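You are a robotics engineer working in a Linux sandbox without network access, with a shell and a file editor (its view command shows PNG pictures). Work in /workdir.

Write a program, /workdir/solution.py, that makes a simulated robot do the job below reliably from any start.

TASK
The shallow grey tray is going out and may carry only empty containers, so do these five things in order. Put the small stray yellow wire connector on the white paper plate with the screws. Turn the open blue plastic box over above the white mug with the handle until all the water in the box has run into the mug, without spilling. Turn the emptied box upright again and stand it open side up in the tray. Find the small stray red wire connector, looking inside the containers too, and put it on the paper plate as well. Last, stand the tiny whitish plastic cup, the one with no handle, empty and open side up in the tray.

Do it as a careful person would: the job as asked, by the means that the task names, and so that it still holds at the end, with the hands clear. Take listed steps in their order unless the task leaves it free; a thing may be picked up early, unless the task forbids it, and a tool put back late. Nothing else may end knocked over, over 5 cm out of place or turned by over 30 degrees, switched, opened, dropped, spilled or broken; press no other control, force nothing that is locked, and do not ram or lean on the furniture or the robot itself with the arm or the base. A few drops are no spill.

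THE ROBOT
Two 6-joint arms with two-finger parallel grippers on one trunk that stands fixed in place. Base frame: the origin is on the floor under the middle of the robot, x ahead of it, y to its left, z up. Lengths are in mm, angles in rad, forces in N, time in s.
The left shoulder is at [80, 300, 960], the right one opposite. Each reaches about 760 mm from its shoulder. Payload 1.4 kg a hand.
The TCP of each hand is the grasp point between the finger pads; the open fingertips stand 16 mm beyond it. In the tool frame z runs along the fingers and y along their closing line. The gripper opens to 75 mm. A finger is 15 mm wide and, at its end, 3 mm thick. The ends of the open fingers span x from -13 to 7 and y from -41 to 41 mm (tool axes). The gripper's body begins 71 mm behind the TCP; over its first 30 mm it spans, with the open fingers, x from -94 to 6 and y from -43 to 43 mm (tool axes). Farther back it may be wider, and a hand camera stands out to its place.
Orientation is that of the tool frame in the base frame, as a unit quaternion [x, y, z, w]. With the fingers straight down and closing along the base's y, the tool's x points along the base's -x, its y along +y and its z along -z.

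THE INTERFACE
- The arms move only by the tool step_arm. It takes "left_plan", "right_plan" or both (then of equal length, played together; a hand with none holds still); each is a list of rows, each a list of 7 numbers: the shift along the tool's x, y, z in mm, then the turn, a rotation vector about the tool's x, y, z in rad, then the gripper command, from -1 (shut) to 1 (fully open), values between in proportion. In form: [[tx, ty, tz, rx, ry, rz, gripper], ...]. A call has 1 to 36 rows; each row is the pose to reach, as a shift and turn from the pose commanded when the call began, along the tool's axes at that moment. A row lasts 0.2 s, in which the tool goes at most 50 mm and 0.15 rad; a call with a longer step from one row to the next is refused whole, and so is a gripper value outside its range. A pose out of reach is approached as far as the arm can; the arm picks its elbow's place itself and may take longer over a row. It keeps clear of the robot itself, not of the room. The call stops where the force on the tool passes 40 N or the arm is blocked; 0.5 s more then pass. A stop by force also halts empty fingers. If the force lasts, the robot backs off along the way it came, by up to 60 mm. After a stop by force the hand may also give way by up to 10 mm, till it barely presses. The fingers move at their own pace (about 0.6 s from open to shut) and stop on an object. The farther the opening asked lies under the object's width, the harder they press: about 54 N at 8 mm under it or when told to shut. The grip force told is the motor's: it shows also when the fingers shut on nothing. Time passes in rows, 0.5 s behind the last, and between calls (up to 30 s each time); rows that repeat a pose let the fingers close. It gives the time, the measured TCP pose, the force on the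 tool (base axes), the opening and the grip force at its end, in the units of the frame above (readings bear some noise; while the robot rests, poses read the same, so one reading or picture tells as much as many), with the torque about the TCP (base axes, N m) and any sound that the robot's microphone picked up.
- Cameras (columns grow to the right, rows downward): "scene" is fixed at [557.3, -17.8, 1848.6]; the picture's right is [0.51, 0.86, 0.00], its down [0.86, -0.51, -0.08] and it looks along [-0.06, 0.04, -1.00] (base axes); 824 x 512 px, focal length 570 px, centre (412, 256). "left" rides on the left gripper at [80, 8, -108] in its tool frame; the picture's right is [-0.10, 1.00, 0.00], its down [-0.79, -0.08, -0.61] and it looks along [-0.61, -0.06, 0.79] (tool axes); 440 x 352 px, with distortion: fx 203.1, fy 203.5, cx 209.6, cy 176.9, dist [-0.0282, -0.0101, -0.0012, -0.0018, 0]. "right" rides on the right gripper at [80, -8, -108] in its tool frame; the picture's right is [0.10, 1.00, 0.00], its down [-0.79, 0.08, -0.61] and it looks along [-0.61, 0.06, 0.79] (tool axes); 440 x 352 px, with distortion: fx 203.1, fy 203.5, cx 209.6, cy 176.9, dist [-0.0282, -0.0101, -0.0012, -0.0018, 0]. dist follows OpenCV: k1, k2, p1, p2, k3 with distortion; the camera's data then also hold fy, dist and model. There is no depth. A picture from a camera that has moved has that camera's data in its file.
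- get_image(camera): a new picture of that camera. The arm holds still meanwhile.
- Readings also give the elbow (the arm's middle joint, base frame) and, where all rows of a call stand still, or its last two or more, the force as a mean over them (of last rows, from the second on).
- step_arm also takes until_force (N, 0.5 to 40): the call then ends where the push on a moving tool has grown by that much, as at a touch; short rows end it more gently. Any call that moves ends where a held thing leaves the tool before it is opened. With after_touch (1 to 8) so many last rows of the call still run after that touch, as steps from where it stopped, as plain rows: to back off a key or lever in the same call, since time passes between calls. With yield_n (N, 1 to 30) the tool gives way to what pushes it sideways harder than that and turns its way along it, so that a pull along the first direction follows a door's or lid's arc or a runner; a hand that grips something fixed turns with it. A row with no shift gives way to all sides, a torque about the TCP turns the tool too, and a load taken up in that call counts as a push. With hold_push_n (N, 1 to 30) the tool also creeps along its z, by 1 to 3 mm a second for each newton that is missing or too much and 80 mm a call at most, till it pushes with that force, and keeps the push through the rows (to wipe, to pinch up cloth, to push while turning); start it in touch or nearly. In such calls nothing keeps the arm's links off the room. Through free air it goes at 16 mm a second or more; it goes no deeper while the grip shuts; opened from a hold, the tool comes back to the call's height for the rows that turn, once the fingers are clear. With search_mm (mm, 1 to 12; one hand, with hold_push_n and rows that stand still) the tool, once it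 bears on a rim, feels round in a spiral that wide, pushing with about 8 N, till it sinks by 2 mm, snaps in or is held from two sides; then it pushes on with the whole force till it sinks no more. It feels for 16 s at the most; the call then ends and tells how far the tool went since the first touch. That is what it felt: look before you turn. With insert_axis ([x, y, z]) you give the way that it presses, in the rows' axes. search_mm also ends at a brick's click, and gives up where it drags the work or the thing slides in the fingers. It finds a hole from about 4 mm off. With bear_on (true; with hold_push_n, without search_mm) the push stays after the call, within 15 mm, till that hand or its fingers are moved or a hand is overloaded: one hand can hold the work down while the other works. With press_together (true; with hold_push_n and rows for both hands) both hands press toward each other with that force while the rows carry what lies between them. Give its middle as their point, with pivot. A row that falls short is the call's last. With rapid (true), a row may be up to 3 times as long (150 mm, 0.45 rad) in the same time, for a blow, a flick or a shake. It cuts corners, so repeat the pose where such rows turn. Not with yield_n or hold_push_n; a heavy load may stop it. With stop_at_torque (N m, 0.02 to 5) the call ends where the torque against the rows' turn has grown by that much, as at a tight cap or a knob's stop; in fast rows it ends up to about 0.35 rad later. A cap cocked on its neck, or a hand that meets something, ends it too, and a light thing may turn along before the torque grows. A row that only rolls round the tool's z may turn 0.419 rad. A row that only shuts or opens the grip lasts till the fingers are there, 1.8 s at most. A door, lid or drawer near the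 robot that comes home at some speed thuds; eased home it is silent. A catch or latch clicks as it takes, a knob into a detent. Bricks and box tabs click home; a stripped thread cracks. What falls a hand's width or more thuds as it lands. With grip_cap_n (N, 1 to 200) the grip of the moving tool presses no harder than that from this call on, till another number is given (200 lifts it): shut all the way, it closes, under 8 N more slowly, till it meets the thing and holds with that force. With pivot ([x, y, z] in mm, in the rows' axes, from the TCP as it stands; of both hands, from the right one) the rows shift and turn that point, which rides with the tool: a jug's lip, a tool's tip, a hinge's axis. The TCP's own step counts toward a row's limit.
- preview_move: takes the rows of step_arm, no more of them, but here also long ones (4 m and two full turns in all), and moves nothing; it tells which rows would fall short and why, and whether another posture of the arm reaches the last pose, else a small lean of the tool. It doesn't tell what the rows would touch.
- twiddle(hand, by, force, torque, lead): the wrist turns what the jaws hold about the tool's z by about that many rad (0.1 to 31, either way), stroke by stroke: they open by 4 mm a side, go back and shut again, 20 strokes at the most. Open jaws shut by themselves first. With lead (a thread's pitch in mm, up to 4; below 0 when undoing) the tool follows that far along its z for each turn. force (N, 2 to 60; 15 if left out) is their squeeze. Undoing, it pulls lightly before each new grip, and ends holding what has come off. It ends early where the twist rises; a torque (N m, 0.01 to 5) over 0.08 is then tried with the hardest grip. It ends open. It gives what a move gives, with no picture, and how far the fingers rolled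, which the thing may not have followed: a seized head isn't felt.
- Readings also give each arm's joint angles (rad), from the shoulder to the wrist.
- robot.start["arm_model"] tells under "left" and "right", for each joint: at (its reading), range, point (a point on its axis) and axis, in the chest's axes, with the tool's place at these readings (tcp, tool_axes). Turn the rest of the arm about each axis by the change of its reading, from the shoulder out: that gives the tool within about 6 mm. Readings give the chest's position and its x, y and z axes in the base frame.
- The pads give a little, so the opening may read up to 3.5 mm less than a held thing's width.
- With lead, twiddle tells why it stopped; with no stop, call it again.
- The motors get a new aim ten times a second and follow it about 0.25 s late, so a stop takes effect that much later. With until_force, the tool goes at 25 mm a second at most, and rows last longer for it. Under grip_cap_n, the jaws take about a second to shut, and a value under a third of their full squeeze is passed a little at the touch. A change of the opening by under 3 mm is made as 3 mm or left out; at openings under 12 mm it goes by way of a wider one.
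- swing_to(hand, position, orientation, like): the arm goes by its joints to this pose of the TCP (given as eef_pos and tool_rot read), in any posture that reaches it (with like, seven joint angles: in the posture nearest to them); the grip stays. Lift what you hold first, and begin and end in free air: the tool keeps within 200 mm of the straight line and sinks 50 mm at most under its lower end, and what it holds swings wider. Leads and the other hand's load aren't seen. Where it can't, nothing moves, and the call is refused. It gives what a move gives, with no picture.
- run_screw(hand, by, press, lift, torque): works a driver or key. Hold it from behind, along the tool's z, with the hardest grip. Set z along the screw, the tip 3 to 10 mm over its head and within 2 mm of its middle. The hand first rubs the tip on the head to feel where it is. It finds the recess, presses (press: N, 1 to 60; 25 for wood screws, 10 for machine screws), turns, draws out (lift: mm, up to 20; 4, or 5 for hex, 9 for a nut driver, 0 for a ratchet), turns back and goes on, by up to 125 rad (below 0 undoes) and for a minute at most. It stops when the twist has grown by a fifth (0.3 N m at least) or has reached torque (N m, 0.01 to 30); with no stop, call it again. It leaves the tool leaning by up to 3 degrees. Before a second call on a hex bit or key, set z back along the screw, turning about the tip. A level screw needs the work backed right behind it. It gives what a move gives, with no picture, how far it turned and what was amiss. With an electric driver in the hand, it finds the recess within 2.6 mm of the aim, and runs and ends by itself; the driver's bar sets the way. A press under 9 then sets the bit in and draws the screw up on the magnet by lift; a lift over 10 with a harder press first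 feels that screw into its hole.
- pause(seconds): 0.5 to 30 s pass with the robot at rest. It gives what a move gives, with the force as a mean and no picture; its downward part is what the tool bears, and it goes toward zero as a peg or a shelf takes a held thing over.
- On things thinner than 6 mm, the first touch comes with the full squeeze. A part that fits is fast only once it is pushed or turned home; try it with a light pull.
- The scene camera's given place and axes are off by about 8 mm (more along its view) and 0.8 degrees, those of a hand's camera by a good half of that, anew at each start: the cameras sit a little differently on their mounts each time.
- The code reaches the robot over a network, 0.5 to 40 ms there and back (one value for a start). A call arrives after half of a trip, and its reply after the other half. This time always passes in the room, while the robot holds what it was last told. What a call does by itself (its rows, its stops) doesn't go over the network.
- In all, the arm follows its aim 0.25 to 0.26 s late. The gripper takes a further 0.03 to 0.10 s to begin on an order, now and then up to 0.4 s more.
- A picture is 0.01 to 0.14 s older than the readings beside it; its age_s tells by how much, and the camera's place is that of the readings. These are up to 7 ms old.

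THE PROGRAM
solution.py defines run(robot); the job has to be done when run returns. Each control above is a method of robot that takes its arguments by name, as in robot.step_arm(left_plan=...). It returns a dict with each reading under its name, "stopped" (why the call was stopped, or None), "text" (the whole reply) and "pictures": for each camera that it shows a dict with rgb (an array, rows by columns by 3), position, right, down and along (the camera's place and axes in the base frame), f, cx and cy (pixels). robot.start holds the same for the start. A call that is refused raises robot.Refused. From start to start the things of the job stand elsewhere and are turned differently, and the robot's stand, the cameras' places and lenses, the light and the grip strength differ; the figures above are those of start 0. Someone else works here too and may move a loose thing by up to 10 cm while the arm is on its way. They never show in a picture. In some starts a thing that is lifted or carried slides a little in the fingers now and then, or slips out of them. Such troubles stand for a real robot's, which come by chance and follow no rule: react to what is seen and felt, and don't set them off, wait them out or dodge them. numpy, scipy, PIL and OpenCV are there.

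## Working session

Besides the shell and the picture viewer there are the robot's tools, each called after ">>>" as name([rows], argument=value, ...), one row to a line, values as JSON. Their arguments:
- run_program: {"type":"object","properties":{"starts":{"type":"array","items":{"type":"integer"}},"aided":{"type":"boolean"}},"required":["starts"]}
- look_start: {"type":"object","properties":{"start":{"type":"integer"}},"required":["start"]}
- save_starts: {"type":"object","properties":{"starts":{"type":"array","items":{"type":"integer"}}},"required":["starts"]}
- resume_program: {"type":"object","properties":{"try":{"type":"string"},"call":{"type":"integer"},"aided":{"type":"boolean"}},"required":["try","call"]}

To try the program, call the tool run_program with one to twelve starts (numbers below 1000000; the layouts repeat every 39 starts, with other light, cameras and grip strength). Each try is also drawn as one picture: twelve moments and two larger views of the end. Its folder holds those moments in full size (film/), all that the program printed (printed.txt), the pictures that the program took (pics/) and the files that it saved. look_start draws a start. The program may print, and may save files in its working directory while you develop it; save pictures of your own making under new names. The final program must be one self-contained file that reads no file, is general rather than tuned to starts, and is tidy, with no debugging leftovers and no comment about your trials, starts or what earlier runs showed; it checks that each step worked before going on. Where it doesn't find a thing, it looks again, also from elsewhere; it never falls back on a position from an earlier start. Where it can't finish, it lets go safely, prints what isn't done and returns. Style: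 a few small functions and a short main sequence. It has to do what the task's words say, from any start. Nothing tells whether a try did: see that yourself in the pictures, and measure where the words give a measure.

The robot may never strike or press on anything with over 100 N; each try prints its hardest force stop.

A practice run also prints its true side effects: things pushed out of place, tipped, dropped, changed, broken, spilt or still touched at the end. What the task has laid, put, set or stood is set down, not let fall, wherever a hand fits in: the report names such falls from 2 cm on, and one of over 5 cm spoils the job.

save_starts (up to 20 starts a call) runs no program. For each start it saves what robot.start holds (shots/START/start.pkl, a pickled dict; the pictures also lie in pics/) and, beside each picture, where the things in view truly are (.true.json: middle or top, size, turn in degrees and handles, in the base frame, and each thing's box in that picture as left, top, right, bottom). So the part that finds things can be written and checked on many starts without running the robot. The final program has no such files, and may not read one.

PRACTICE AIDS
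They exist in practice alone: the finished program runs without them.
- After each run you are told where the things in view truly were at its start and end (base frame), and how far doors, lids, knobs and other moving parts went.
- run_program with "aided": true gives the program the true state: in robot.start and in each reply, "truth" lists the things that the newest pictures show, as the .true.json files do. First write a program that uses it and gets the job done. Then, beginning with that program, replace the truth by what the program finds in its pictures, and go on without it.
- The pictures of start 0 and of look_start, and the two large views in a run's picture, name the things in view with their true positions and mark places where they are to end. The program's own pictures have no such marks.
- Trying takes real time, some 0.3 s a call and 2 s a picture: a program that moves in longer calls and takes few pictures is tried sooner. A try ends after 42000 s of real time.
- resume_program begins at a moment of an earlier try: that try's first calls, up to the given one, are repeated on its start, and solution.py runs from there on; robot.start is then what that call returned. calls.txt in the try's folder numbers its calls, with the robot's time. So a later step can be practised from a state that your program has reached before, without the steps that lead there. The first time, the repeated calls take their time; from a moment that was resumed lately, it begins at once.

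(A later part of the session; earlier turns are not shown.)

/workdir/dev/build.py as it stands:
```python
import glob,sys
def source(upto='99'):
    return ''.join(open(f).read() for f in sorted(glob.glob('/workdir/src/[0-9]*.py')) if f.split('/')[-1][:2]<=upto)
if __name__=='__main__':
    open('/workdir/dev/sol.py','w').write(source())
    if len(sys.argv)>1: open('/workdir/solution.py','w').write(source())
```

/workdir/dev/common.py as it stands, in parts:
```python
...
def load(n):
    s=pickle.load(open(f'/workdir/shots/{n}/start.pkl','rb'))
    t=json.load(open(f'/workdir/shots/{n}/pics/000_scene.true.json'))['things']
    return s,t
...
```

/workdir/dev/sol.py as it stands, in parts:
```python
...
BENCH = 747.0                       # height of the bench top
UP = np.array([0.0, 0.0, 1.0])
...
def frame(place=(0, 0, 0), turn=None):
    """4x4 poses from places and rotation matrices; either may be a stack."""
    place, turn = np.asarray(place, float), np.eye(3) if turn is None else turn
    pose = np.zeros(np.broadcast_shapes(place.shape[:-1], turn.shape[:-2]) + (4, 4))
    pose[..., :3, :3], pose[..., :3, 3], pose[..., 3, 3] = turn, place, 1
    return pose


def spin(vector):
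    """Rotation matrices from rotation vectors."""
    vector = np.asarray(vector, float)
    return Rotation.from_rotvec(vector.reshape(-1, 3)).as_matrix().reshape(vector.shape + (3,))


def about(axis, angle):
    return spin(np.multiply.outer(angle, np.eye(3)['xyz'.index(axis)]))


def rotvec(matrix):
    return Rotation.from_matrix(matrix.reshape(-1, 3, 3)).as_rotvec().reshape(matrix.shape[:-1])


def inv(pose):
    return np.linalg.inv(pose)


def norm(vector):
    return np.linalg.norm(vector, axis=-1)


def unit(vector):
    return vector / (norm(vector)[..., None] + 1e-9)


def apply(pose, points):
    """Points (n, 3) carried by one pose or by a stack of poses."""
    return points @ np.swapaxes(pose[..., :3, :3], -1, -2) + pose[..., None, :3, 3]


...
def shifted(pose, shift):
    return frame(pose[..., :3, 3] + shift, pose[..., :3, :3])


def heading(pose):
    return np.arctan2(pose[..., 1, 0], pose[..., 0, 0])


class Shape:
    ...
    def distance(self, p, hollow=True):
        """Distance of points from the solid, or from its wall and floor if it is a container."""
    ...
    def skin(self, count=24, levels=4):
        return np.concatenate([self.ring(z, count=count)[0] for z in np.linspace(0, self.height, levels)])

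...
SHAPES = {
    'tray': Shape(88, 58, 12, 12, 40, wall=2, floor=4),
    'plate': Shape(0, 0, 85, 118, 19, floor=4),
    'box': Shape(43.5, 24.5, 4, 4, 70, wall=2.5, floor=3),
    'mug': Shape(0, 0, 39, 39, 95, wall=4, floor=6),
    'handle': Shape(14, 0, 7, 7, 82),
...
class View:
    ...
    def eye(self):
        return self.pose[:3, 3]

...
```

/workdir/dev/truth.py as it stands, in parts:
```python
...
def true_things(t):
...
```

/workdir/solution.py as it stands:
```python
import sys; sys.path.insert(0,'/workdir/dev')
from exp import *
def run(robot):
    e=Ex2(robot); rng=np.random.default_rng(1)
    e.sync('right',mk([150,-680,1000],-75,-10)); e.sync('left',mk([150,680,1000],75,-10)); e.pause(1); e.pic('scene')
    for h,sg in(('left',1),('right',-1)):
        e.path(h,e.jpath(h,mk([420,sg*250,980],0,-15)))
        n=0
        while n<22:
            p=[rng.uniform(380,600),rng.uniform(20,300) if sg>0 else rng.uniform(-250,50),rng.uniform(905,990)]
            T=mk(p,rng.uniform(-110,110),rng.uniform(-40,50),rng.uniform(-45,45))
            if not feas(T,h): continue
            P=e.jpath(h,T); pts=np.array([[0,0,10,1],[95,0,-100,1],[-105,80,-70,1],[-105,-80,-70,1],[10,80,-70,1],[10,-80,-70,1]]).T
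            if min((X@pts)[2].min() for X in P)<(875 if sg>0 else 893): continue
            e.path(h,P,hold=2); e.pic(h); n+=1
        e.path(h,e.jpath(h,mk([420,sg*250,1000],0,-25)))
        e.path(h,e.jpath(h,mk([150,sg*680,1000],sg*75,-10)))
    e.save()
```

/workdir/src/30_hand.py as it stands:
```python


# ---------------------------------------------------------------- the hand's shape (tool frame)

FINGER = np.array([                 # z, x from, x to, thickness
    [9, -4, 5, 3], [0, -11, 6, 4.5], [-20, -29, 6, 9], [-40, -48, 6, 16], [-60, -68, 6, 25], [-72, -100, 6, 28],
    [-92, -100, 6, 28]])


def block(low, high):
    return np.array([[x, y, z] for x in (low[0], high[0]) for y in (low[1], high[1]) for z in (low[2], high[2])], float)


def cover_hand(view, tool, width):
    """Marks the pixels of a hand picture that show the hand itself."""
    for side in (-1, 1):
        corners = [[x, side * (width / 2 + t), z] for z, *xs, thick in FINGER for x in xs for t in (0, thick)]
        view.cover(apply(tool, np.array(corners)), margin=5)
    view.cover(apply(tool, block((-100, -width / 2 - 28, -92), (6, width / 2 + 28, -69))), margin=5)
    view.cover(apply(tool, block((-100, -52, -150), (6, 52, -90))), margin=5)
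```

```bash
cd /workdir/dev; python3 trk.py 007_start3 3 | awk '{print $(NF-3),$(NF-1),$NF}' | tr '\n' ';'; cat > errm.py <<'E'
import sys
from truth import *; from common import *; import kin
np.set_printoptions(precision=2,suppress=True,linewidth=200)
for run in sys.argv[1:]:
  L=pickle.load(open(f'../runs/{run}/log.pkl','rb')); O=pickle.load(open(f'../runs/{run}/trk.pkl','rb'))
  for h in('left','right'):
    K=kin.Kin(L[0][2],h); rows=[]
    for i,a,q,M,e,ev,_ in O:
        if a!=h: continue
        F,P,A=K.fk(q,True); J=np.r_[np.cross(A,F[:3,3]-P).T,A.T]; R=M[:3,:3]
        mount=np.zeros((6,6)); mount[:3,:3]=R; mount[3:,3:]=R; mount[:3,3:]=np.cross(R.T,-(R@[80,0,-108])).T
        com=[(P[1]+P[2])/2,(P[2]+P[3])/2,P[3],P[4],F[:3,3]-110*R[:,2]-40*R[:,0]]; m=[1.3,1.,.4,.4,.8]
        tau=np.array([0]+[sum(m[k]*np.cross(com[k]-P[j],[0,0,-9.8e-3])@A[j] for k in range(j-1,5)) for j in range(1,6)])
        Ts=L[i-1][1][2]; dq=kin.ik(Ts[-1],h)-kin.ik(Ts[-5],h)
        rows.append(dict(e=e,mount=mount*np.r_[[3]*3,[.006]*3],off=J*.03,grav=J*tau*[0,.005,.01,.03,.03,.05],gain=J*(q-[0,.4,1.5,.8,1.57,0])*.015,back=J*np.sign(dq)*.005,gs=J*np.tanh(tau/.1)*.005,const=np.diag([3,3,3,.02,.02,.02]),sn=np.c_[J*np.sin(q),J*np.cos(q)]*.01))
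    W=np.tile(np.r_[[1/.8]*3,[1/.003]*3],len(rows)); y=np.concatenate([r['e'] for r in rows])*W
    for keys in(['mount','const'],['mount','off'],['mount','off','grav'],['mount','off','gain'],['mount','off','grav','back'],['mount','off','grav','gain'],['mount','off','grav','gs'],['mount','off','grav','gain','const']):
        X=np.concatenate([np.concatenate([r[k] for k in keys],1) for r in rows])*W[:,None]
        w=np.linalg.solve(X.T@X+np.eye(X.shape[1]),X.T@y); loo=[]
        for j in range(len(rows)):
            m=np.ones(len(y),bool); m[6*j:6*j+6]=0; wj=np.linalg.solve(X[m].T@X[m]+np.eye(X.shape[1]),X[m].T@y[m]); loo.append((y-X@wj)[~m]/W[:6])
        loo=np.array(loo); print(run,h,'+'.join(keys),'LOO',loo[:,:3].std(0),np.degrees(loo[:,3:].std(0)), w if len(keys)==4 and 'gain' in keys else '')
E
echo; python3 errm.py 007_start0 007_start3
```

```text
238 0.4 0.1;177 0.8 0.1;156 1.4 0.4;264 1.0 0.1;296 0.5 0.1;183 0.5 0.1;229 0.1 0.2;171 0.6 0.1;242 0.5 0.1;155 1.0 0.2;171 0.4 0.0;181 0.6 0.2;153 1.3 0.3;163 0.1 0.1;180 0.4 0.1;264 0.7 0.2;101 0.6 0.1;172 0.4 0.1;119 0.1 0.0;228 0.9 0.2;258 1.0 0.2;160 0.6 0.0;302 1.0 0.3;142 0.8 0.2;197 0.8 0.3;193 0.5 0.2;207 2.5 0.4;189 0.4 0.2;230 0.3 0.0;233 1.6 0.4;199 0.6 0.3;270 1.0 0.2;178 0.6 0.2;185 0.8 0.2;184 1.2 0.2;297 0.3 0.2;240 0.9 0.2;201 1.0 0.2;233 1.4 0.4;308 0.6 0.2;169 0.4 0.1;286 0.5 0.1;186 0.6 0.1;224 0.4 0.1;
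007_start0 left mount+const LOO [1.14 1.38 2.42] [0.44 0.34 0.22] 
007_start0 left mount+off LOO [1.66 1.25 1.93] [0.27 0.31 0.21] 
007_start0 left mount+off+grav LOO [1.66 1.33 1.28] [0.24 0.28 0.2 ] 
007_start0 left mount+off+gain LOO [1.41 1.25 1.26] [0.23 0.27 0.19] 
007_start0 left mount+off+grav+back LOO [1.62 1.15 1.36] [0.24 0.29 0.14] 
007_start0 left mount+off+grav+gain LOO [1.32 1.28 1.29] [0.22 0.28 0.19] [ 0.72 -0.27 -0.22  0.33 -0.48 -0.04  0.1  -0.76  2.33 -1.71 -0.02  0.61  0.   -0.16 -0.43  0.53 -0.05  0.89 -0.06  0.06 -1.12 -0.23 -0.55  0.11]
007_start0 left mount+off+grav+gs LOO [1.67 1.39 1.27] [0.21 0.32 0.19] 
007_start0 left mount+off+grav+gain+const LOO [1.07 1.3  1.24] [0.23 0.27 0.16] 
007_start0 right mount+const LOO [2.1  2.19 3.67] [0.49 0.33 0.23] 
007_start0 right mount+off LOO [2.65 3.32 3.6 ] [0.44 0.32 0.31] 
007_start0 right mount+off+grav LOO [2.32 3.4  2.08] [0.48 0.38 0.27] 
007_start0 right mount+off+gain LOO [2.37 2.25 2.05] [0.46 0.4  0.37] 
007_start0 right mount+off+grav+back LOO [2.45 3.38 2.23] [0.49 0.41 0.28] 
007_start0 right mount+off+grav+gain LOO [2.47 2.29 2.07] [0.46 0.38 0.37] [-0.83  0.3   0.59 -0.78  0.75  0.01  0.4  -2.02  2.02 -2.11  0.87  0.63  0.    0.02  0.35 -0.82  1.24  0.87  1.22 -0.11 -1.75 -2.08  0.06 -0.07]
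007_start0 right mount+off+grav+gs LOO [2.32 3.41 2.08] [0.49 0.38 0.27] 
007_start0 right mount+off+grav+gain+const LOO [1.57 1.33 1.7 ] [0.21 0.3  0.21] 
007_start3 left mount+const LOO [1.9  2.08 4.07] [0.66 0.38 0.58] 
007_start3 left mount+off LOO [1.91 2.06 2.67] [0.42 0.39 0.29] 
007_start3 left mount+off+grav LOO [1.89 2.12 1.01] [0.44 0.33 0.24] 
007_start3 left mount+off+gain LOO [1.82 1.46 1.04] [0.42 0.32 0.32] 
007_start3 left mount+off+grav+back LOO [1.91 2.18 1.02] [0.45 0.35 0.24] 
007_start3 left mount+off+grav+gain LOO [1.83 1.45 1.09] [0.42 0.34 0.33] [-0.32 -0.87 -0.45 -0.55  0.69 -0.11  0.52 -1.54  2.49 -2.31  1.34  1.52  0.   -0.21 -0.13  0.28 -0.76  0.48  0.79  0.95 -1.03 -0.59 -1.37  0.  ]
007_start3 left mount+off+grav+gs LOO [1.89 2.17 0.96] [0.44 0.33 0.23] 
007_start3 left mount+off+grav+gain+const LOO [0.99 1.02 1.  ] [0.21 0.24 0.22] 
007_start3 right mount+const LOO [3.62 3.98 5.11] [1.23 0.37 0.51] 
007_start3 right mount+off LOO [2.24 4.72 4.06] [0.45 0.36 0.3 ] 
007_start3 right mount+off+grav LOO [2.23 4.79 2.58] [0.47 0.55 0.29] 
007_start3 right mount+off+gain LOO [2.13 2.43 2.61] [0.46 0.65 0.46] 
007_start3 right mount+off+grav+back LOO [2.43 3.68 2.41] [0.48 0.53 0.32] 
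007_start3 right mount+off+grav+gain LOO [2.26 2.54 2.35] [0.43 0.55 0.47] [ 1.17  0.66 -1.11 -0.16  0.28 -0.55 -0.44  2.22 -3.18  2.1  -0.9  -1.65  0.    0.01  0.21  2.17 -0.18 -0.11 -2.33  0.8   2.21  3.69 -1.18  0.08]
007_start3 right mount+off+grav+gs LOO [2.24 4.84 2.58] [0.48 0.55 0.3 ] 
007_start3 right mount+off+grav+gain+const LOO [1.25 1.53 1.62] [0.23 0.24 0.2 ] awk: cmd. line:1: (FILENAME=- FNR=45) fatal: attempt to access field -2
```

```bash
cd /workdir/src; cat >> 30_hand.py <<'E'


def hand_points(width):
    """Points all over the fingers, the gripper's body, the camera and the wrist."""
    z = np.array([9, 0, -10, -20, -33, -46, -59, -72, -92])
    x0, x1, thick = (np.interp(-z, -FINGER[:, 0], FINGER[:, i]) for i in (1, 2, 3))
    points = [[x, side * (width / 2 + t), z[i]] for i in range(len(z)) for side in (-1, 1)
              for x in np.linspace(x0[i], x1[i], 2 + i // 2) for t in (0, thick[i])]
    points += [[x, y, -71] for x in (-94, -60, -27, 6) for y in (-30, -10, 10, 30)]
    points += [[x, y, -110] for x in (-94, -44, 6) for y in (-50, 50)]
    points += [[-44 + 36 * np.cos(a), 36 * np.sin(a), z] for a in np.arange(6) * np.pi / 3 for z in (-145, -190)]
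    points += [[x, 0, -132] for x in (20, 45)] + list(block((70, -20, -140), (106, 20, -104)))
    return np.array(points, float)
E
cat > 35_kin.py <<'E'


# ---------------------------------------------------------------- the arm's joints

JOINTS = [0, 1, 3, 4, 5, 6]         # the readings hold a dummy at index 2
LEAST_BEND = 0.62                   # the hand's true place is unsteady when the elbow is any straighter


class Linkage:
    """Forward and inverse kinematics of one arm, from the model that the robot gives."""

    def __init__(self, start, side):
        model = start['arm_model'][side]
        chest = frame(start['chest position'], np.array(start['chest axes']).T)
        self.zero, self.limits = np.array(model['at'])[JOINTS], np.array(model['range'])[JOINTS]
        self.limits[2, 0] = LEAST_BEND
        self.points = apply(chest, np.array(model['point'])[JOINTS])
        self.axes = unit(np.array(model['axis'])[JOINTS] @ chest[:3, :3].T)
        self.tool = chest @ frame(model['tcp'], spin(rotvec(np.array(model['tool_axes']).T)))
        self.sign = np.sign(self.axes[0, 2])
        square = np.array([0, 0, np.pi / 2, 0, np.pi / 2, 0])       # upper arm upright, all the rest level
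        tool, (base, shoulder, elbow, wrist, swivel, _) = self.forward(square, joints=True)
        self.base, self.offset = np.r_[base[:2], shoulder[2]], shoulder[0] - base[0]
        self.upper, self.fore, self.neck = elbow[2] - shoulder[2], (wrist - elbow)[[0, 2]], swivel[0] - wrist[0]
        self.swivel = apply(inv(tool), np.array([[swivel[0], wrist[1], wrist[2]]]))[0]

    def forward(self, q, joints=False):
        moved, places = np.eye(4), []
        for i, (point, axis) in enumerate(zip(self.points, self.axes)):
            places.append(apply(moved, point[None])[..., 0, :])
            turn = spin(np.multiply.outer(q[..., i] - self.zero[i], axis))
            moved = moved @ frame(point - turn @ point, turn)
        return (moved @ self.tool, places) if joints else moved @ self.tool

    def inverse(self, tool):
        """Joint angles for tool poses, elbow up. Out of reach, the elbow's angle is beyond its limit."""
        x, z = tool[..., :3, 0], tool[..., :3, 2]
        wrist = tool[..., :3, 3] + tool[..., :3, :3] @ self.swivel - self.base
        turn = np.arctan2(wrist[..., 1], wrist[..., 0])
        c, s = np.cos(turn), np.sin(turn)
        pitch = (np.arctan2(-z[..., 2], z[..., 0] * c + z[..., 1] * s) + 1.9) % (2 * np.pi) - 1.9
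        yaw = np.arcsin(np.clip(z[..., 0] * s - z[..., 1] * c, -1, 1))
        out = np.hypot(wrist[..., 0], wrist[..., 1]) - self.offset - self.neck * np.cos(pitch)
        high = wrist[..., 2] + self.neck * np.sin(pitch)
        fore, crook = norm(self.fore), np.arctan2(self.fore[1], self.fore[0])
        cos_bend = (out ** 2 + high ** 2 - self.upper ** 2 - fore ** 2) / (2 * self.upper * fore)
        bend = np.arccos(np.clip(cos_bend, -1, 1))
        lift = np.arctan2(out, high) - np.arctan2(fore * np.sin(bend), self.upper + fore * np.cos(bend))
        elbow = bend + crook - np.maximum(cos_bend - 1, 0)
        under = np.stack([-np.sin(pitch) * c, -np.sin(pitch) * s, -np.cos(pitch)], -1)
        roll = np.arctan2(np.sum(np.cross(under, x) * z, -1), np.sum(under * x, -1))
        return np.stack([self.sign * turn, lift, elbow, pitch - lift - elbow + np.pi / 2,
                         np.pi / 2 + self.sign * yaw, self.sign * roll], -1)

    def slack(self, tool):
        """How far (rad) the nearest joint is from its limit; negative where the pose cannot be reached."""
        q = self.inverse(tool)
        return np.minimum(q - self.limits[:, 0], self.limits[:, 1] - q).min(-1)
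E
cd ../dev; python3 build.py; cat > study.py <<'E'
from truth import *; from common import *
np.set_printoptions(precision=2,suppress=True,linewidth=200)
DOWN=np.diag([-1.,1,-1])
def clearance(points,things):
    d=points[...,2]-BENCH
    for n,p in things.items(): d=np.minimum(d,SHAPES[n].distance((points-p[:3,3])@p[:3,:3]))
    return d.min(-1)
for n in range(39):
    s,t=load(n); th=true_things(t); K=Linkage(s,'left'); B=th['box']; M=th['mug']
    if n==0: q=np.array([.3,.4,1.2,.5,1.,1.]); print(K.inverse(K.forward(q))-q)
    others={k:v for k,v in th.items() if k not in('box','yellow','red')}
    res=[]
    for flip in(0,1):
        ok=''
        for pit in range(-50,51,10):
            best=-1
            for gx in(-20,0,20):
                G=frame([0,0,45],about('z',flip*np.pi))@frame([gx,0,0],DOWN@about('y',np.radians(pit)))
                T=B@G; H=apply(T,hand_points(72))
                if clearance(H,others)>6 and SHAPES['box'].distance(apply(G,hand_points(72))).min()>5: best=max(best,K.slack(T))
            ok+='x' if best==-1 else '.' if best<.03 else 'o'
        res.append(ok)
    rel=B[:2,3]-K.base[:2]; ang=np.degrees(heading(B)-np.arctan2(rel[1],rel[0])); ang=(ang+90)%180-90
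    rm=M[:2,3]-K.base[:2]
    print(n,'box r',round(norm(rel)),'ang',round(ang),'mug r',round(norm(rm)),res,'gap',round(clearance(apply(B,SHAPES['box'].skin(60)),others|{})+0) , round(min(SHAPES[k].distance(apply(inv(th[k])@B,SHAPES['box'].skin(60)),False).min() for k in('mug','handle','tray'))))
E
python3 study.py
```

```text
[ 0. -0.  0. -0.  0. -0.]
0 box r 484 ang 22 mug r 590 ['oooooo..xxx', 'x.........x'] gap 0 62
1 box r 517 ang 80 mug r 596 ['.....xxxxxx', 'xxooo......'] gap 0 20
2 box r 520 ang -85 mug r 613 ['.oooo.xxxxx', '....oooo...'] gap 0 53
3 box r 411 ang -52 mug r 557 ['.......oooo', 'ooooooxxxxx'] gap 0 16
4 box r 359 ang 23 mug r 495 ['ooooooxxxxx', '...........'] gap 0 42
5 box r 435 ang -50 mug r 557 ['xx......ooo', 'ooooooxxxxx'] gap 0 37
6 box r 478 ang -62 mug r 569 ['ooooooo...x', 'xxx.ooooooo'] gap 0 76
7 box r 422 ang 59 mug r 540 ['xoooooooo..', '.....ooooox'] gap 0 27
8 box r 497 ang 28 mug r 606 ['x........xx', 'ooooooxxxxx'] gap 0 26
9 box r 476 ang -32 mug r 542 ['oooooo.xxxx', 'x..........'] gap 0 56
10 box r 412 ang -17 mug r 531 ['xxx........', 'ooooooxxxxx'] gap 0 35
11 box r 484 ang -8 mug r 605 ['oooooo..xxx', 'x..........'] gap 0 66
12 box r 499 ang 51 mug r 555 ['oooooo...xx', 'x......xxxx'] gap 0 67
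13 box r 483 ang 82 mug r 580 ['.ooooooooxx', 'ooooooooo..'] gap 0 81
14 box r 463 ang 62 mug r 626 ['oooooooo...', '....ooooooo'] gap 0 92
15 box r 490 ang -23 mug r 596 ['xx.........', 'ooooooxxxxx'] gap 0 27
16 box r 451 ang 79 mug r 544 ['.oooooxxxxx', 'oooooooooo.'] gap 0 48
17 box r 480 ang -65 mug r 599 ['x..oooooooo', 'ooooooo...x'] gap 0 109
18 box r 466 ang -33 mug r 561 ['xxx........', 'ooooooxxxxx'] gap 0 27
19 box r 465 ang 61 mug r 562 ['ooooooo....', '....ooooooo'] gap 0 59
20 box r 504 ang 25 mug r 553 ['xx.........', 'ooooo...xxx'] gap 0 95
21 box r 411 ang 58 mug r 528 ['.....ooooox', 'ooooooooo..'] gap 0 56
22 box r 416 ang 3 mug r 544 ['xxxxxxxxxxx', 'oooooooxxxx'] gap 0 42
23 box r 474 ang -59 mug r 545 ['xx...oooooo', 'oooooooxxxx'] gap 0 56
24 box r 525 ang 56 mug r 583 ['x.....ooooo', 'ooooo...xxx'] gap 0 56
25 box r 460 ang 58 mug r 541 ['.....oooooo', 'oooooooo..x'] gap 0 58
26 box r 380 ang 71 mug r 546 ['..oooooooox', 'oooooooooo.'] gap 0 28
27 box r 599 ang 81 mug r 605 ['xxx......xx', 'xxx...xxxxx'] gap 0 63
28 box r 432 ang 33 mug r 549 ['...........', 'oooooooo..x'] gap 0 127
29 box r 458 ang 66 mug r 549 ['...oooooooo', 'oooooooo...'] gap 0 77
30 box r 503 ang 79 mug r 589 ['ooooooo....', '..ooooxxxxx'] gap 0 59
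31 box r 478 ang -65 mug r 559 ['xxxoooooooo', 'ooooooxxxxx'] gap 0 42
32 box r 467 ang 11 mug r 563 ['x..........', 'oooooo...xx'] gap 0 56
33 box r 525 ang 66 mug r 627 ['ooooo....xx', '....oooooxx'] gap 0 43
34 box r 432 ang 88 mug r 541 ['oooooooooxx', 'ooooooooooo'] gap 0 42
35 box r 478 ang 60 mug r 570 ['xoooooo...x', '.....ooooox'] gap 0 66
36 box r 436 ang -49 mug r 538 ['xx.........', 'ooooooxxxxx'] gap 0 28
37 box r 486 ang 63 mug r 561 ['xxxxoo....x', '....xxxxxxx'] gap 0 26
38 box r 513 ang -26 mug r 548 ['ooooo...xxx', 'xx.........'] gap 0 77
```

```bash
cd /workdir/dev; cat > study2.py <<'E'
import sys
from truth import *; from common import *
np.set_printoptions(precision=2,suppress=True,linewidth=200)
DOWN=np.diag([-1.,1,-1])
def clearance(points,things):
    d=points[...,2]-BENCH
    for n,p in things.items(): d=np.minimum(d,SHAPES[n].distance((points-p[:3,3])@p[:3,:3]))
    return d.min(-1)
TH=np.radians(np.arange(0,131,10.)); PS=np.radians(np.arange(0,360,10.))
skin=SHAPES['box'].skin(60,12); HP=hand_points(57)
def pour_local(phi):
    d=np.array([np.cos(phi),np.sin(phi),0]); lip=np.array([45*np.sign(d[0]),26*np.sign(np.round(d[1],3)),70])
    out=[]
    for t in TH:
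        R=about('z',-phi)@spin(np.cross(UP,d)*t); P=frame(-R@lip+[-8,0,0],R)
        pts=apply(P,skin)
        for c in np.arange(12,100,2):
            if SHAPES['mug'].distance(pts+[0,0,95+c]).min()>8: break
        out.append(shifted(P,[0,0,95+c]))
    return np.array(out)
PH=np.radians([0,30,50,70,-30,-50,-70]); PH=np.r_[PH,PH+np.pi]; PL=[pour_local(p) for p in PH]
for p,l in zip(PH[:4],PL): print(np.degrees(p),[int(apply(x,np.array([[45,26*np.sign(p),70.]]))[0,2]-95) for x in l])
for n in range(39):
    s,t=load(n); th=true_things(t); K=Linkage(s,'left'); B=th['box']; M=frame(th['mug'][:3,3])
    others={k:v for k,v in th.items() if k not in('box','yellow','red')}; near={k:th[k] for k in('mug','handle')}
    best={}
    for flip in(0,1):
        for pit in range(-50,51,10):
            for gx in(-20,0,20):
                G=frame([0,0,45],about('z',flip*np.pi))@frame([gx,0,0],DOWN@about('y',np.radians(pit)))
                T=B@G; H=apply(T,hand_points(72))
                if not(clearance(H,others)>6 and SHAPES['box'].distance(apply(G,hand_points(72))).min()>5 and K.slack(T)>.03): continue
                for ph,pl in zip(PH,PL):
                    T=M@frame(turn=about('z',PS))[None]@pl[:,None]@G
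                    ok=K.slack(T)>.05
                    if ok[0].any() and ok[9].any(): ok[ok]=clearance(apply(T[ok],HP),near)>8
                    else: continue
                    c=np.logical_and.accumulate(ok,0).any(1).sum()
                    r=ok[0]; k=0
                    for k in range(1,len(TH)+1):
                        if k==len(TH): break
                        r=(r|np.roll(r,1)|np.roll(r,-1))&ok[k]
                        if not r.any(): break
                    key=int(round(abs((np.degrees(ph)+90)%180-90))); b=best.setdefault(key,[0,0,0]); b[0]=max(b[0],c*10-10); b[1]=max(b[1],k*10-10); b[2]+=k>=13
    print(n,dict(sorted(best.items())))
E
time python3 study2.py | sed 's/np.int64//g'
```

```text
0.0 [80, 78, 76, 70, 54, 40, 29, 24, 16, 12, 12, 12, 12, 12]
29.999999999999996 [80, 76, 74, 70, 52, 38, 30, 22, 15, 12, 12, 12, 11, 12]
50.0 [80, 76, 74, 70, 52, 38, 30, 22, 16, 12, 12, 12, 12, 12]
70.0 [78, 76, 74, 70, 52, 40, 30, 22, 16, 12, 12, 11, 12, 11]
0 {30: [(40), 40, 0], 50: [(120), 120, 4], 70: [(110), 110, 0]}
1 {30: [0, 0, 0], 50: [0, 0, 0], 70: [0, 0, 0]}
2 {30: [(10), 10, 0], 50: [(20), 20, 0], 70: [(100), 110, 0]}
3 {0: [(40), 40, 0], 30: [(130), 130, 18], 50: [(130), 130, 15], 70: [(110), 120, 4]}
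4 {0: [(50), 130, 1], 30: [(130), 130, 10], 50: [(120), 120, 4], 70: [(110), 110, 0]}
5 {0: [(40), 40, 0], 30: [(130), 130, 14], 50: [(130), 130, 9], 70: [(110), 120, 2]}
6 {0: [(30), 30, 0], 30: [(130), 130, 14], 50: [(130), 130, 13], 70: [(110), 120, 7]}
7 {0: [(30), 30, 0], 30: [(120), 130, 14], 50: [(120), 120, 8], 70: [(100), 110, 0]}
8 {30: [(30), 30, 0], 50: [(120), 120, 4], 70: [(110), 110, 0]}
9 {0: [(40), 40, 0], 30: [(120), 130, 7], 50: [(120), 120, 3], 70: [(110), 110, 0]}
10 {0: [(40), 40, 0], 30: [(130), 130, 10], 50: [(120), 120, 4], 70: [(110), 110, 0]}
11 {30: [(30), 30, 0], 50: [(120), 120, 4], 70: [(110), 110, 0]}
12 {0: [(30), 30, 0], 30: [(130), 130, 7], 50: [(120), 120, 4], 70: [(110), 110, 0]}
13 {0: [(20), 20, 0], 30: [(40), 40, 0], 50: [(120), 120, 4], 70: [(110), 110, 0]}
14 {30: [(20), 20, 0], 50: [(30), 30, 0], 70: [(100), 120, 1]}
15 {30: [(30), 30, 0], 50: [(120), 120, 4], 70: [(110), 110, 0]}
16 {0: [(30), 30, 0], 30: [(120), 130, 10], 50: [(120), 120, 9], 70: [(100), 110, 0]}
17 {0: [(10), 10, 0], 30: [(50), 50, 0], 50: [(120), 130, 5], 70: [(110), 120, 1]}
18 {0: [(30), 30, 0], 30: [(70), 130, 6], 50: [(120), 120, 4], 70: [(110), 110, 0]}
19 {0: [(30), 30, 0], 30: [(130), 130, 13], 50: [(130), 130, 11], 70: [(110), 120, 7]}
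20 {0: [(40), 40, 0], 30: [(130), 130, 7], 50: [(120), 120, 4], 70: [(110), 110, 0]}
21 {0: [(40), 40, 0], 30: [(130), 130, 22], 50: [(120), 120, 6], 70: [(110), 110, 0]}
22 {0: [(40), 40, 0], 30: [(130), 130, 7], 50: [(120), 120, 4], 70: [(110), 110, 0]}
23 {0: [(40), 40, 0], 30: [(130), 130, 26], 50: [(130), 130, 20], 70: [(110), 120, 4]}
24 {0: [(20), 20, 0], 30: [(130), 130, 5], 50: [(130), 130, 6], 70: [(110), 120, 4]}
25 {0: [(40), 40, 0], 30: [(130), 130, 24], 50: [(130), 130, 16], 70: [(110), 120, 2]}
26 {0: [(30), 30, 0], 30: [(100), 130, 26], 50: [(120), 120, 21], 70: [(110), 110, 0]}
27 {}
28 {0: [(40), 40, 0], 30: [(130), 130, 7], 50: [(120), 120, 3], 70: [(110), 110, 0]}
29 {0: [(40), 40, 0], 30: [(130), 130, 24], 50: [(130), 130, 20], 70: [(110), 120, 4]}
30 {30: [(30), 30, 0], 50: [(120), 120, 2], 70: [(110), 110, 0]}
31 {0: [(40), 40, 0], 30: [(130), 130, 23], 50: [(130), 130, 20], 70: [(110), 120, 8]}
32 {0: [(30), 30, 0], 30: [(100), 120, 5], 50: [(120), 120, 4], 70: [(110), 110, 0]}
33 {30: [(20), 20, 0], 50: [(120), 120, 2], 70: [(110), 120, 1]}
34 {0: [(40), 40, 0], 30: [(130), 130, 34], 50: [(130), 130, 22], 70: [(110), 120, 4]}
35 {0: [(20), 20, 0], 30: [(100), 130, 4], 50: [(120), 130, 3], 70: [(110), 120, 2]}
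36 {0: [(40), 40, 0], 30: [(130), 130, 7], 50: [(120), 120, 4], 70: [(110), 110, 0]}
37 {30: [0, 0, 0], 50: [0, 0, 0], 70: [0, 0, 0]}
38 {0: [(40), 40, 0], 30: [(110), 130, 9], 50: [(120), 120, 4], 70: [(110), 110, 0]}
real	0m19.253s
user	0m18.840s
sys	0m0.277s
```

```bash
cd /workdir; ls; ls dev src runs; cat src/10_base.py
```

```text
dev
out
pics
runs
shots
solution.py
src
start0
dev:
__pycache__
ana.py
build.py
common.py
errm.py
exp.py
gt.py
kin.py
sol.py
study.py
study2.py
trk.py
truth.py

runs:
003_start0
004_start0
005_start0
006_start0
007_start0
007_start3

src:
10_base.py
20_vision.py
25_track.py
30_hand.py
35_kin.py
import numpy as np
import cv2
from scipy.spatial.transform import Rotation

BENCH = 747.0                       # height of the bench top
UP = np.array([0.0, 0.0, 1.0])
RNG = np.random.default_rng(0)


class Failed(Exception):
    """A step did not work."""


# ---------------------------------------------------------------- geometry

def frame(place=(0, 0, 0), turn=None):
    """4x4 poses from places and rotation matrices; either may be a stack."""
    place, turn = np.asarray(place, float), np.eye(3) if turn is None else turn
    pose = np.zeros(np.broadcast_shapes(place.shape[:-1], turn.shape[:-2]) + (4, 4))
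    pose[..., :3, :3], pose[..., :3, 3], pose[..., 3, 3] = turn, place, 1
    return pose


def spin(vector):
    """Rotation matrices from rotation vectors."""
    vector = np.asarray(vector, float)
    return Rotation.from_rotvec(vector.reshape(-1, 3)).as_matrix().reshape(vector.shape + (3,))


def about(axis, angle):
    return spin(np.multiply.outer(angle, np.eye(3)['xyz'.index(axis)]))


def rotvec(matrix):
    return Rotation.from_matrix(matrix.reshape(-1, 3, 3)).as_rotvec().reshape(matrix.shape[:-1])


def inv(pose):
    return np.linalg.inv(pose)


def norm(vector):
    return np.linalg.norm(vector, axis=-1)


def unit(vector):
    return vector / (norm(vector)[..., None] + 1e-9)


def apply(pose, points):
    """Points (n, 3) carried by one pose or by a stack of poses."""
    return points @ np.swapaxes(pose[..., :3, :3], -1, -2) + pose[..., None, :3, 3]


def nudged(pose, change):
    """The pose shifted by change[:3] and turned about its own origin by change[3:], in base axes."""
    change = np.asarray(change, float)
    return frame(pose[..., :3, 3] + change[..., :3], spin(change[..., 3:]) @ pose[..., :3, :3])


def gap(pose, goal):
    """The change that nudges pose onto goal."""
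    turn = rotvec(goal[..., :3, :3] @ np.swapaxes(pose[..., :3, :3], -1, -2))
    return np.concatenate([goal[..., :3, 3] - pose[..., :3, 3], turn], -1)


def shifted(pose, shift):
    return frame(pose[..., :3, 3] + shift, pose[..., :3, :3])


def heading(pose):
    return np.arctan2(pose[..., 1, 0], pose[..., 0, 0])


class Shape:
    """An upright solid: a rectangle (half sides a, b) rounded by a radius that goes from foot to top."""

    def __init__(self, a, b, foot, top, height, wall=0.0, floor=None):
        self.a, self.b, self.foot, self.top, self.height = a, b, foot, top, height
        self.wall, self.floor = wall, floor
        self.reach = np.hypot(a, b) + max(foot, top)

    def ring(self, z, inset=0.0, count=64):
        """Evenly spaced points of the outline at height z, and their outward normals."""
        angle = np.linspace(0, 2 * np.pi, 81) + 0.01
        normal = np.c_[np.cos(angle), np.sin(angle)]
        core = np.sign(normal) * [self.a, self.b]
        run = np.r_[0, np.cumsum(norm(np.diff(core + self.top * normal, axis=0)))]
        at = np.linspace(0, run[-1], count, endpoint=False)
        core, normal = (np.c_[np.interp(at, run, v[:, 0]), np.interp(at, run, v[:, 1])] for v in (core, normal))
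        normal = unit(normal)
        return np.c_[core + (self.radius(z) - inset) * normal, np.full(count, z)], np.c_[normal, np.zeros(count)]

    def radius(self, z):
        return self.foot + (self.top - self.foot) * np.clip(z / self.height, 0, 1)

    def beside(self, p):
        """Level distance of points from the outer wall, negative inside."""
        x, y = np.abs(p[..., 0]) - self.a, np.abs(p[..., 1]) - self.b
        core = np.hypot(np.maximum(x, 0), np.maximum(y, 0)) + np.minimum(np.maximum(x, y), 0)
        return core - self.radius(p[..., 2])

    def distance(self, p, hollow=True):
        """Distance of points from the solid, or from its wall and floor if it is a container."""
        side, over = self.beside(p), p[..., 2] - self.height
        if hollow and self.floor is not None:
            floor = np.maximum(side, p[..., 2] - self.floor)
            side = np.maximum(side, -side - self.wall)
            return np.minimum(floor, np.hypot(np.maximum(side, 0), np.maximum(over, 0)))
        return np.hypot(np.maximum(side, 0), np.maximum(over, 0)) + np.minimum(np.maximum(side, over), 0)

    def skin(self, count=24, levels=4):
        return np.concatenate([self.ring(z, count=count)[0] for z in np.linspace(0, self.height, levels)])

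    def edges(self, eye):
        """Points and tangents of the edges that show from eye (all in the shape's own frame)."""
        count = int(np.clip(1.5 * self.reach, 40, 140))
        (top, normal), foot = self.ring(self.height, count=count), self.ring(0, count=count)[0]
        tangent, rise = np.cross(UP, normal), top - foot
        front = np.sum(np.cross(tangent, rise) * (eye - foot), 1) > 0
        rim = np.ones(count, bool) if eye[2] > self.height else front
        parts = [(top[rim], tangent[rim]), (foot[front][::2], tangent[front][::2])]
        if self.wall and eye[2] > self.height:
            parts.append((self.ring(self.height, self.wall, count)[0], tangent))
        along = np.linspace(0.1, 0.9, int(self.height / 5))[:, None]
        for i in np.flatnonzero(front != np.roll(front, 1)):
            i = i if front[i] else i - 1
            parts.append((foot[i] + along * rise[i], np.tile(unit(rise[i]), (len(along), 1))))
        return [np.concatenate(part) for part in zip(*parts)]


CONNECTOR = Shape(0, 0, 8, 5, 26)
SHAPES = {
    'tray': Shape(88, 58, 12, 12, 40, wall=2, floor=4),
    'plate': Shape(0, 0, 85, 118, 19, floor=4),
    'box': Shape(43.5, 24.5, 4, 4, 70, wall=2.5, floor=3),
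    'mug': Shape(0, 0, 39, 39, 95, wall=4, floor=6),
    'handle': Shape(14, 0, 7, 7, 82),
    'cup': Shape(0, 0, 19, 28, 31, wall=0.8, floor=4),
    'can': Shape(0, 0, 33, 33, 122),
    'yellow': CONNECTOR,
    'red': CONNECTOR,
}
```

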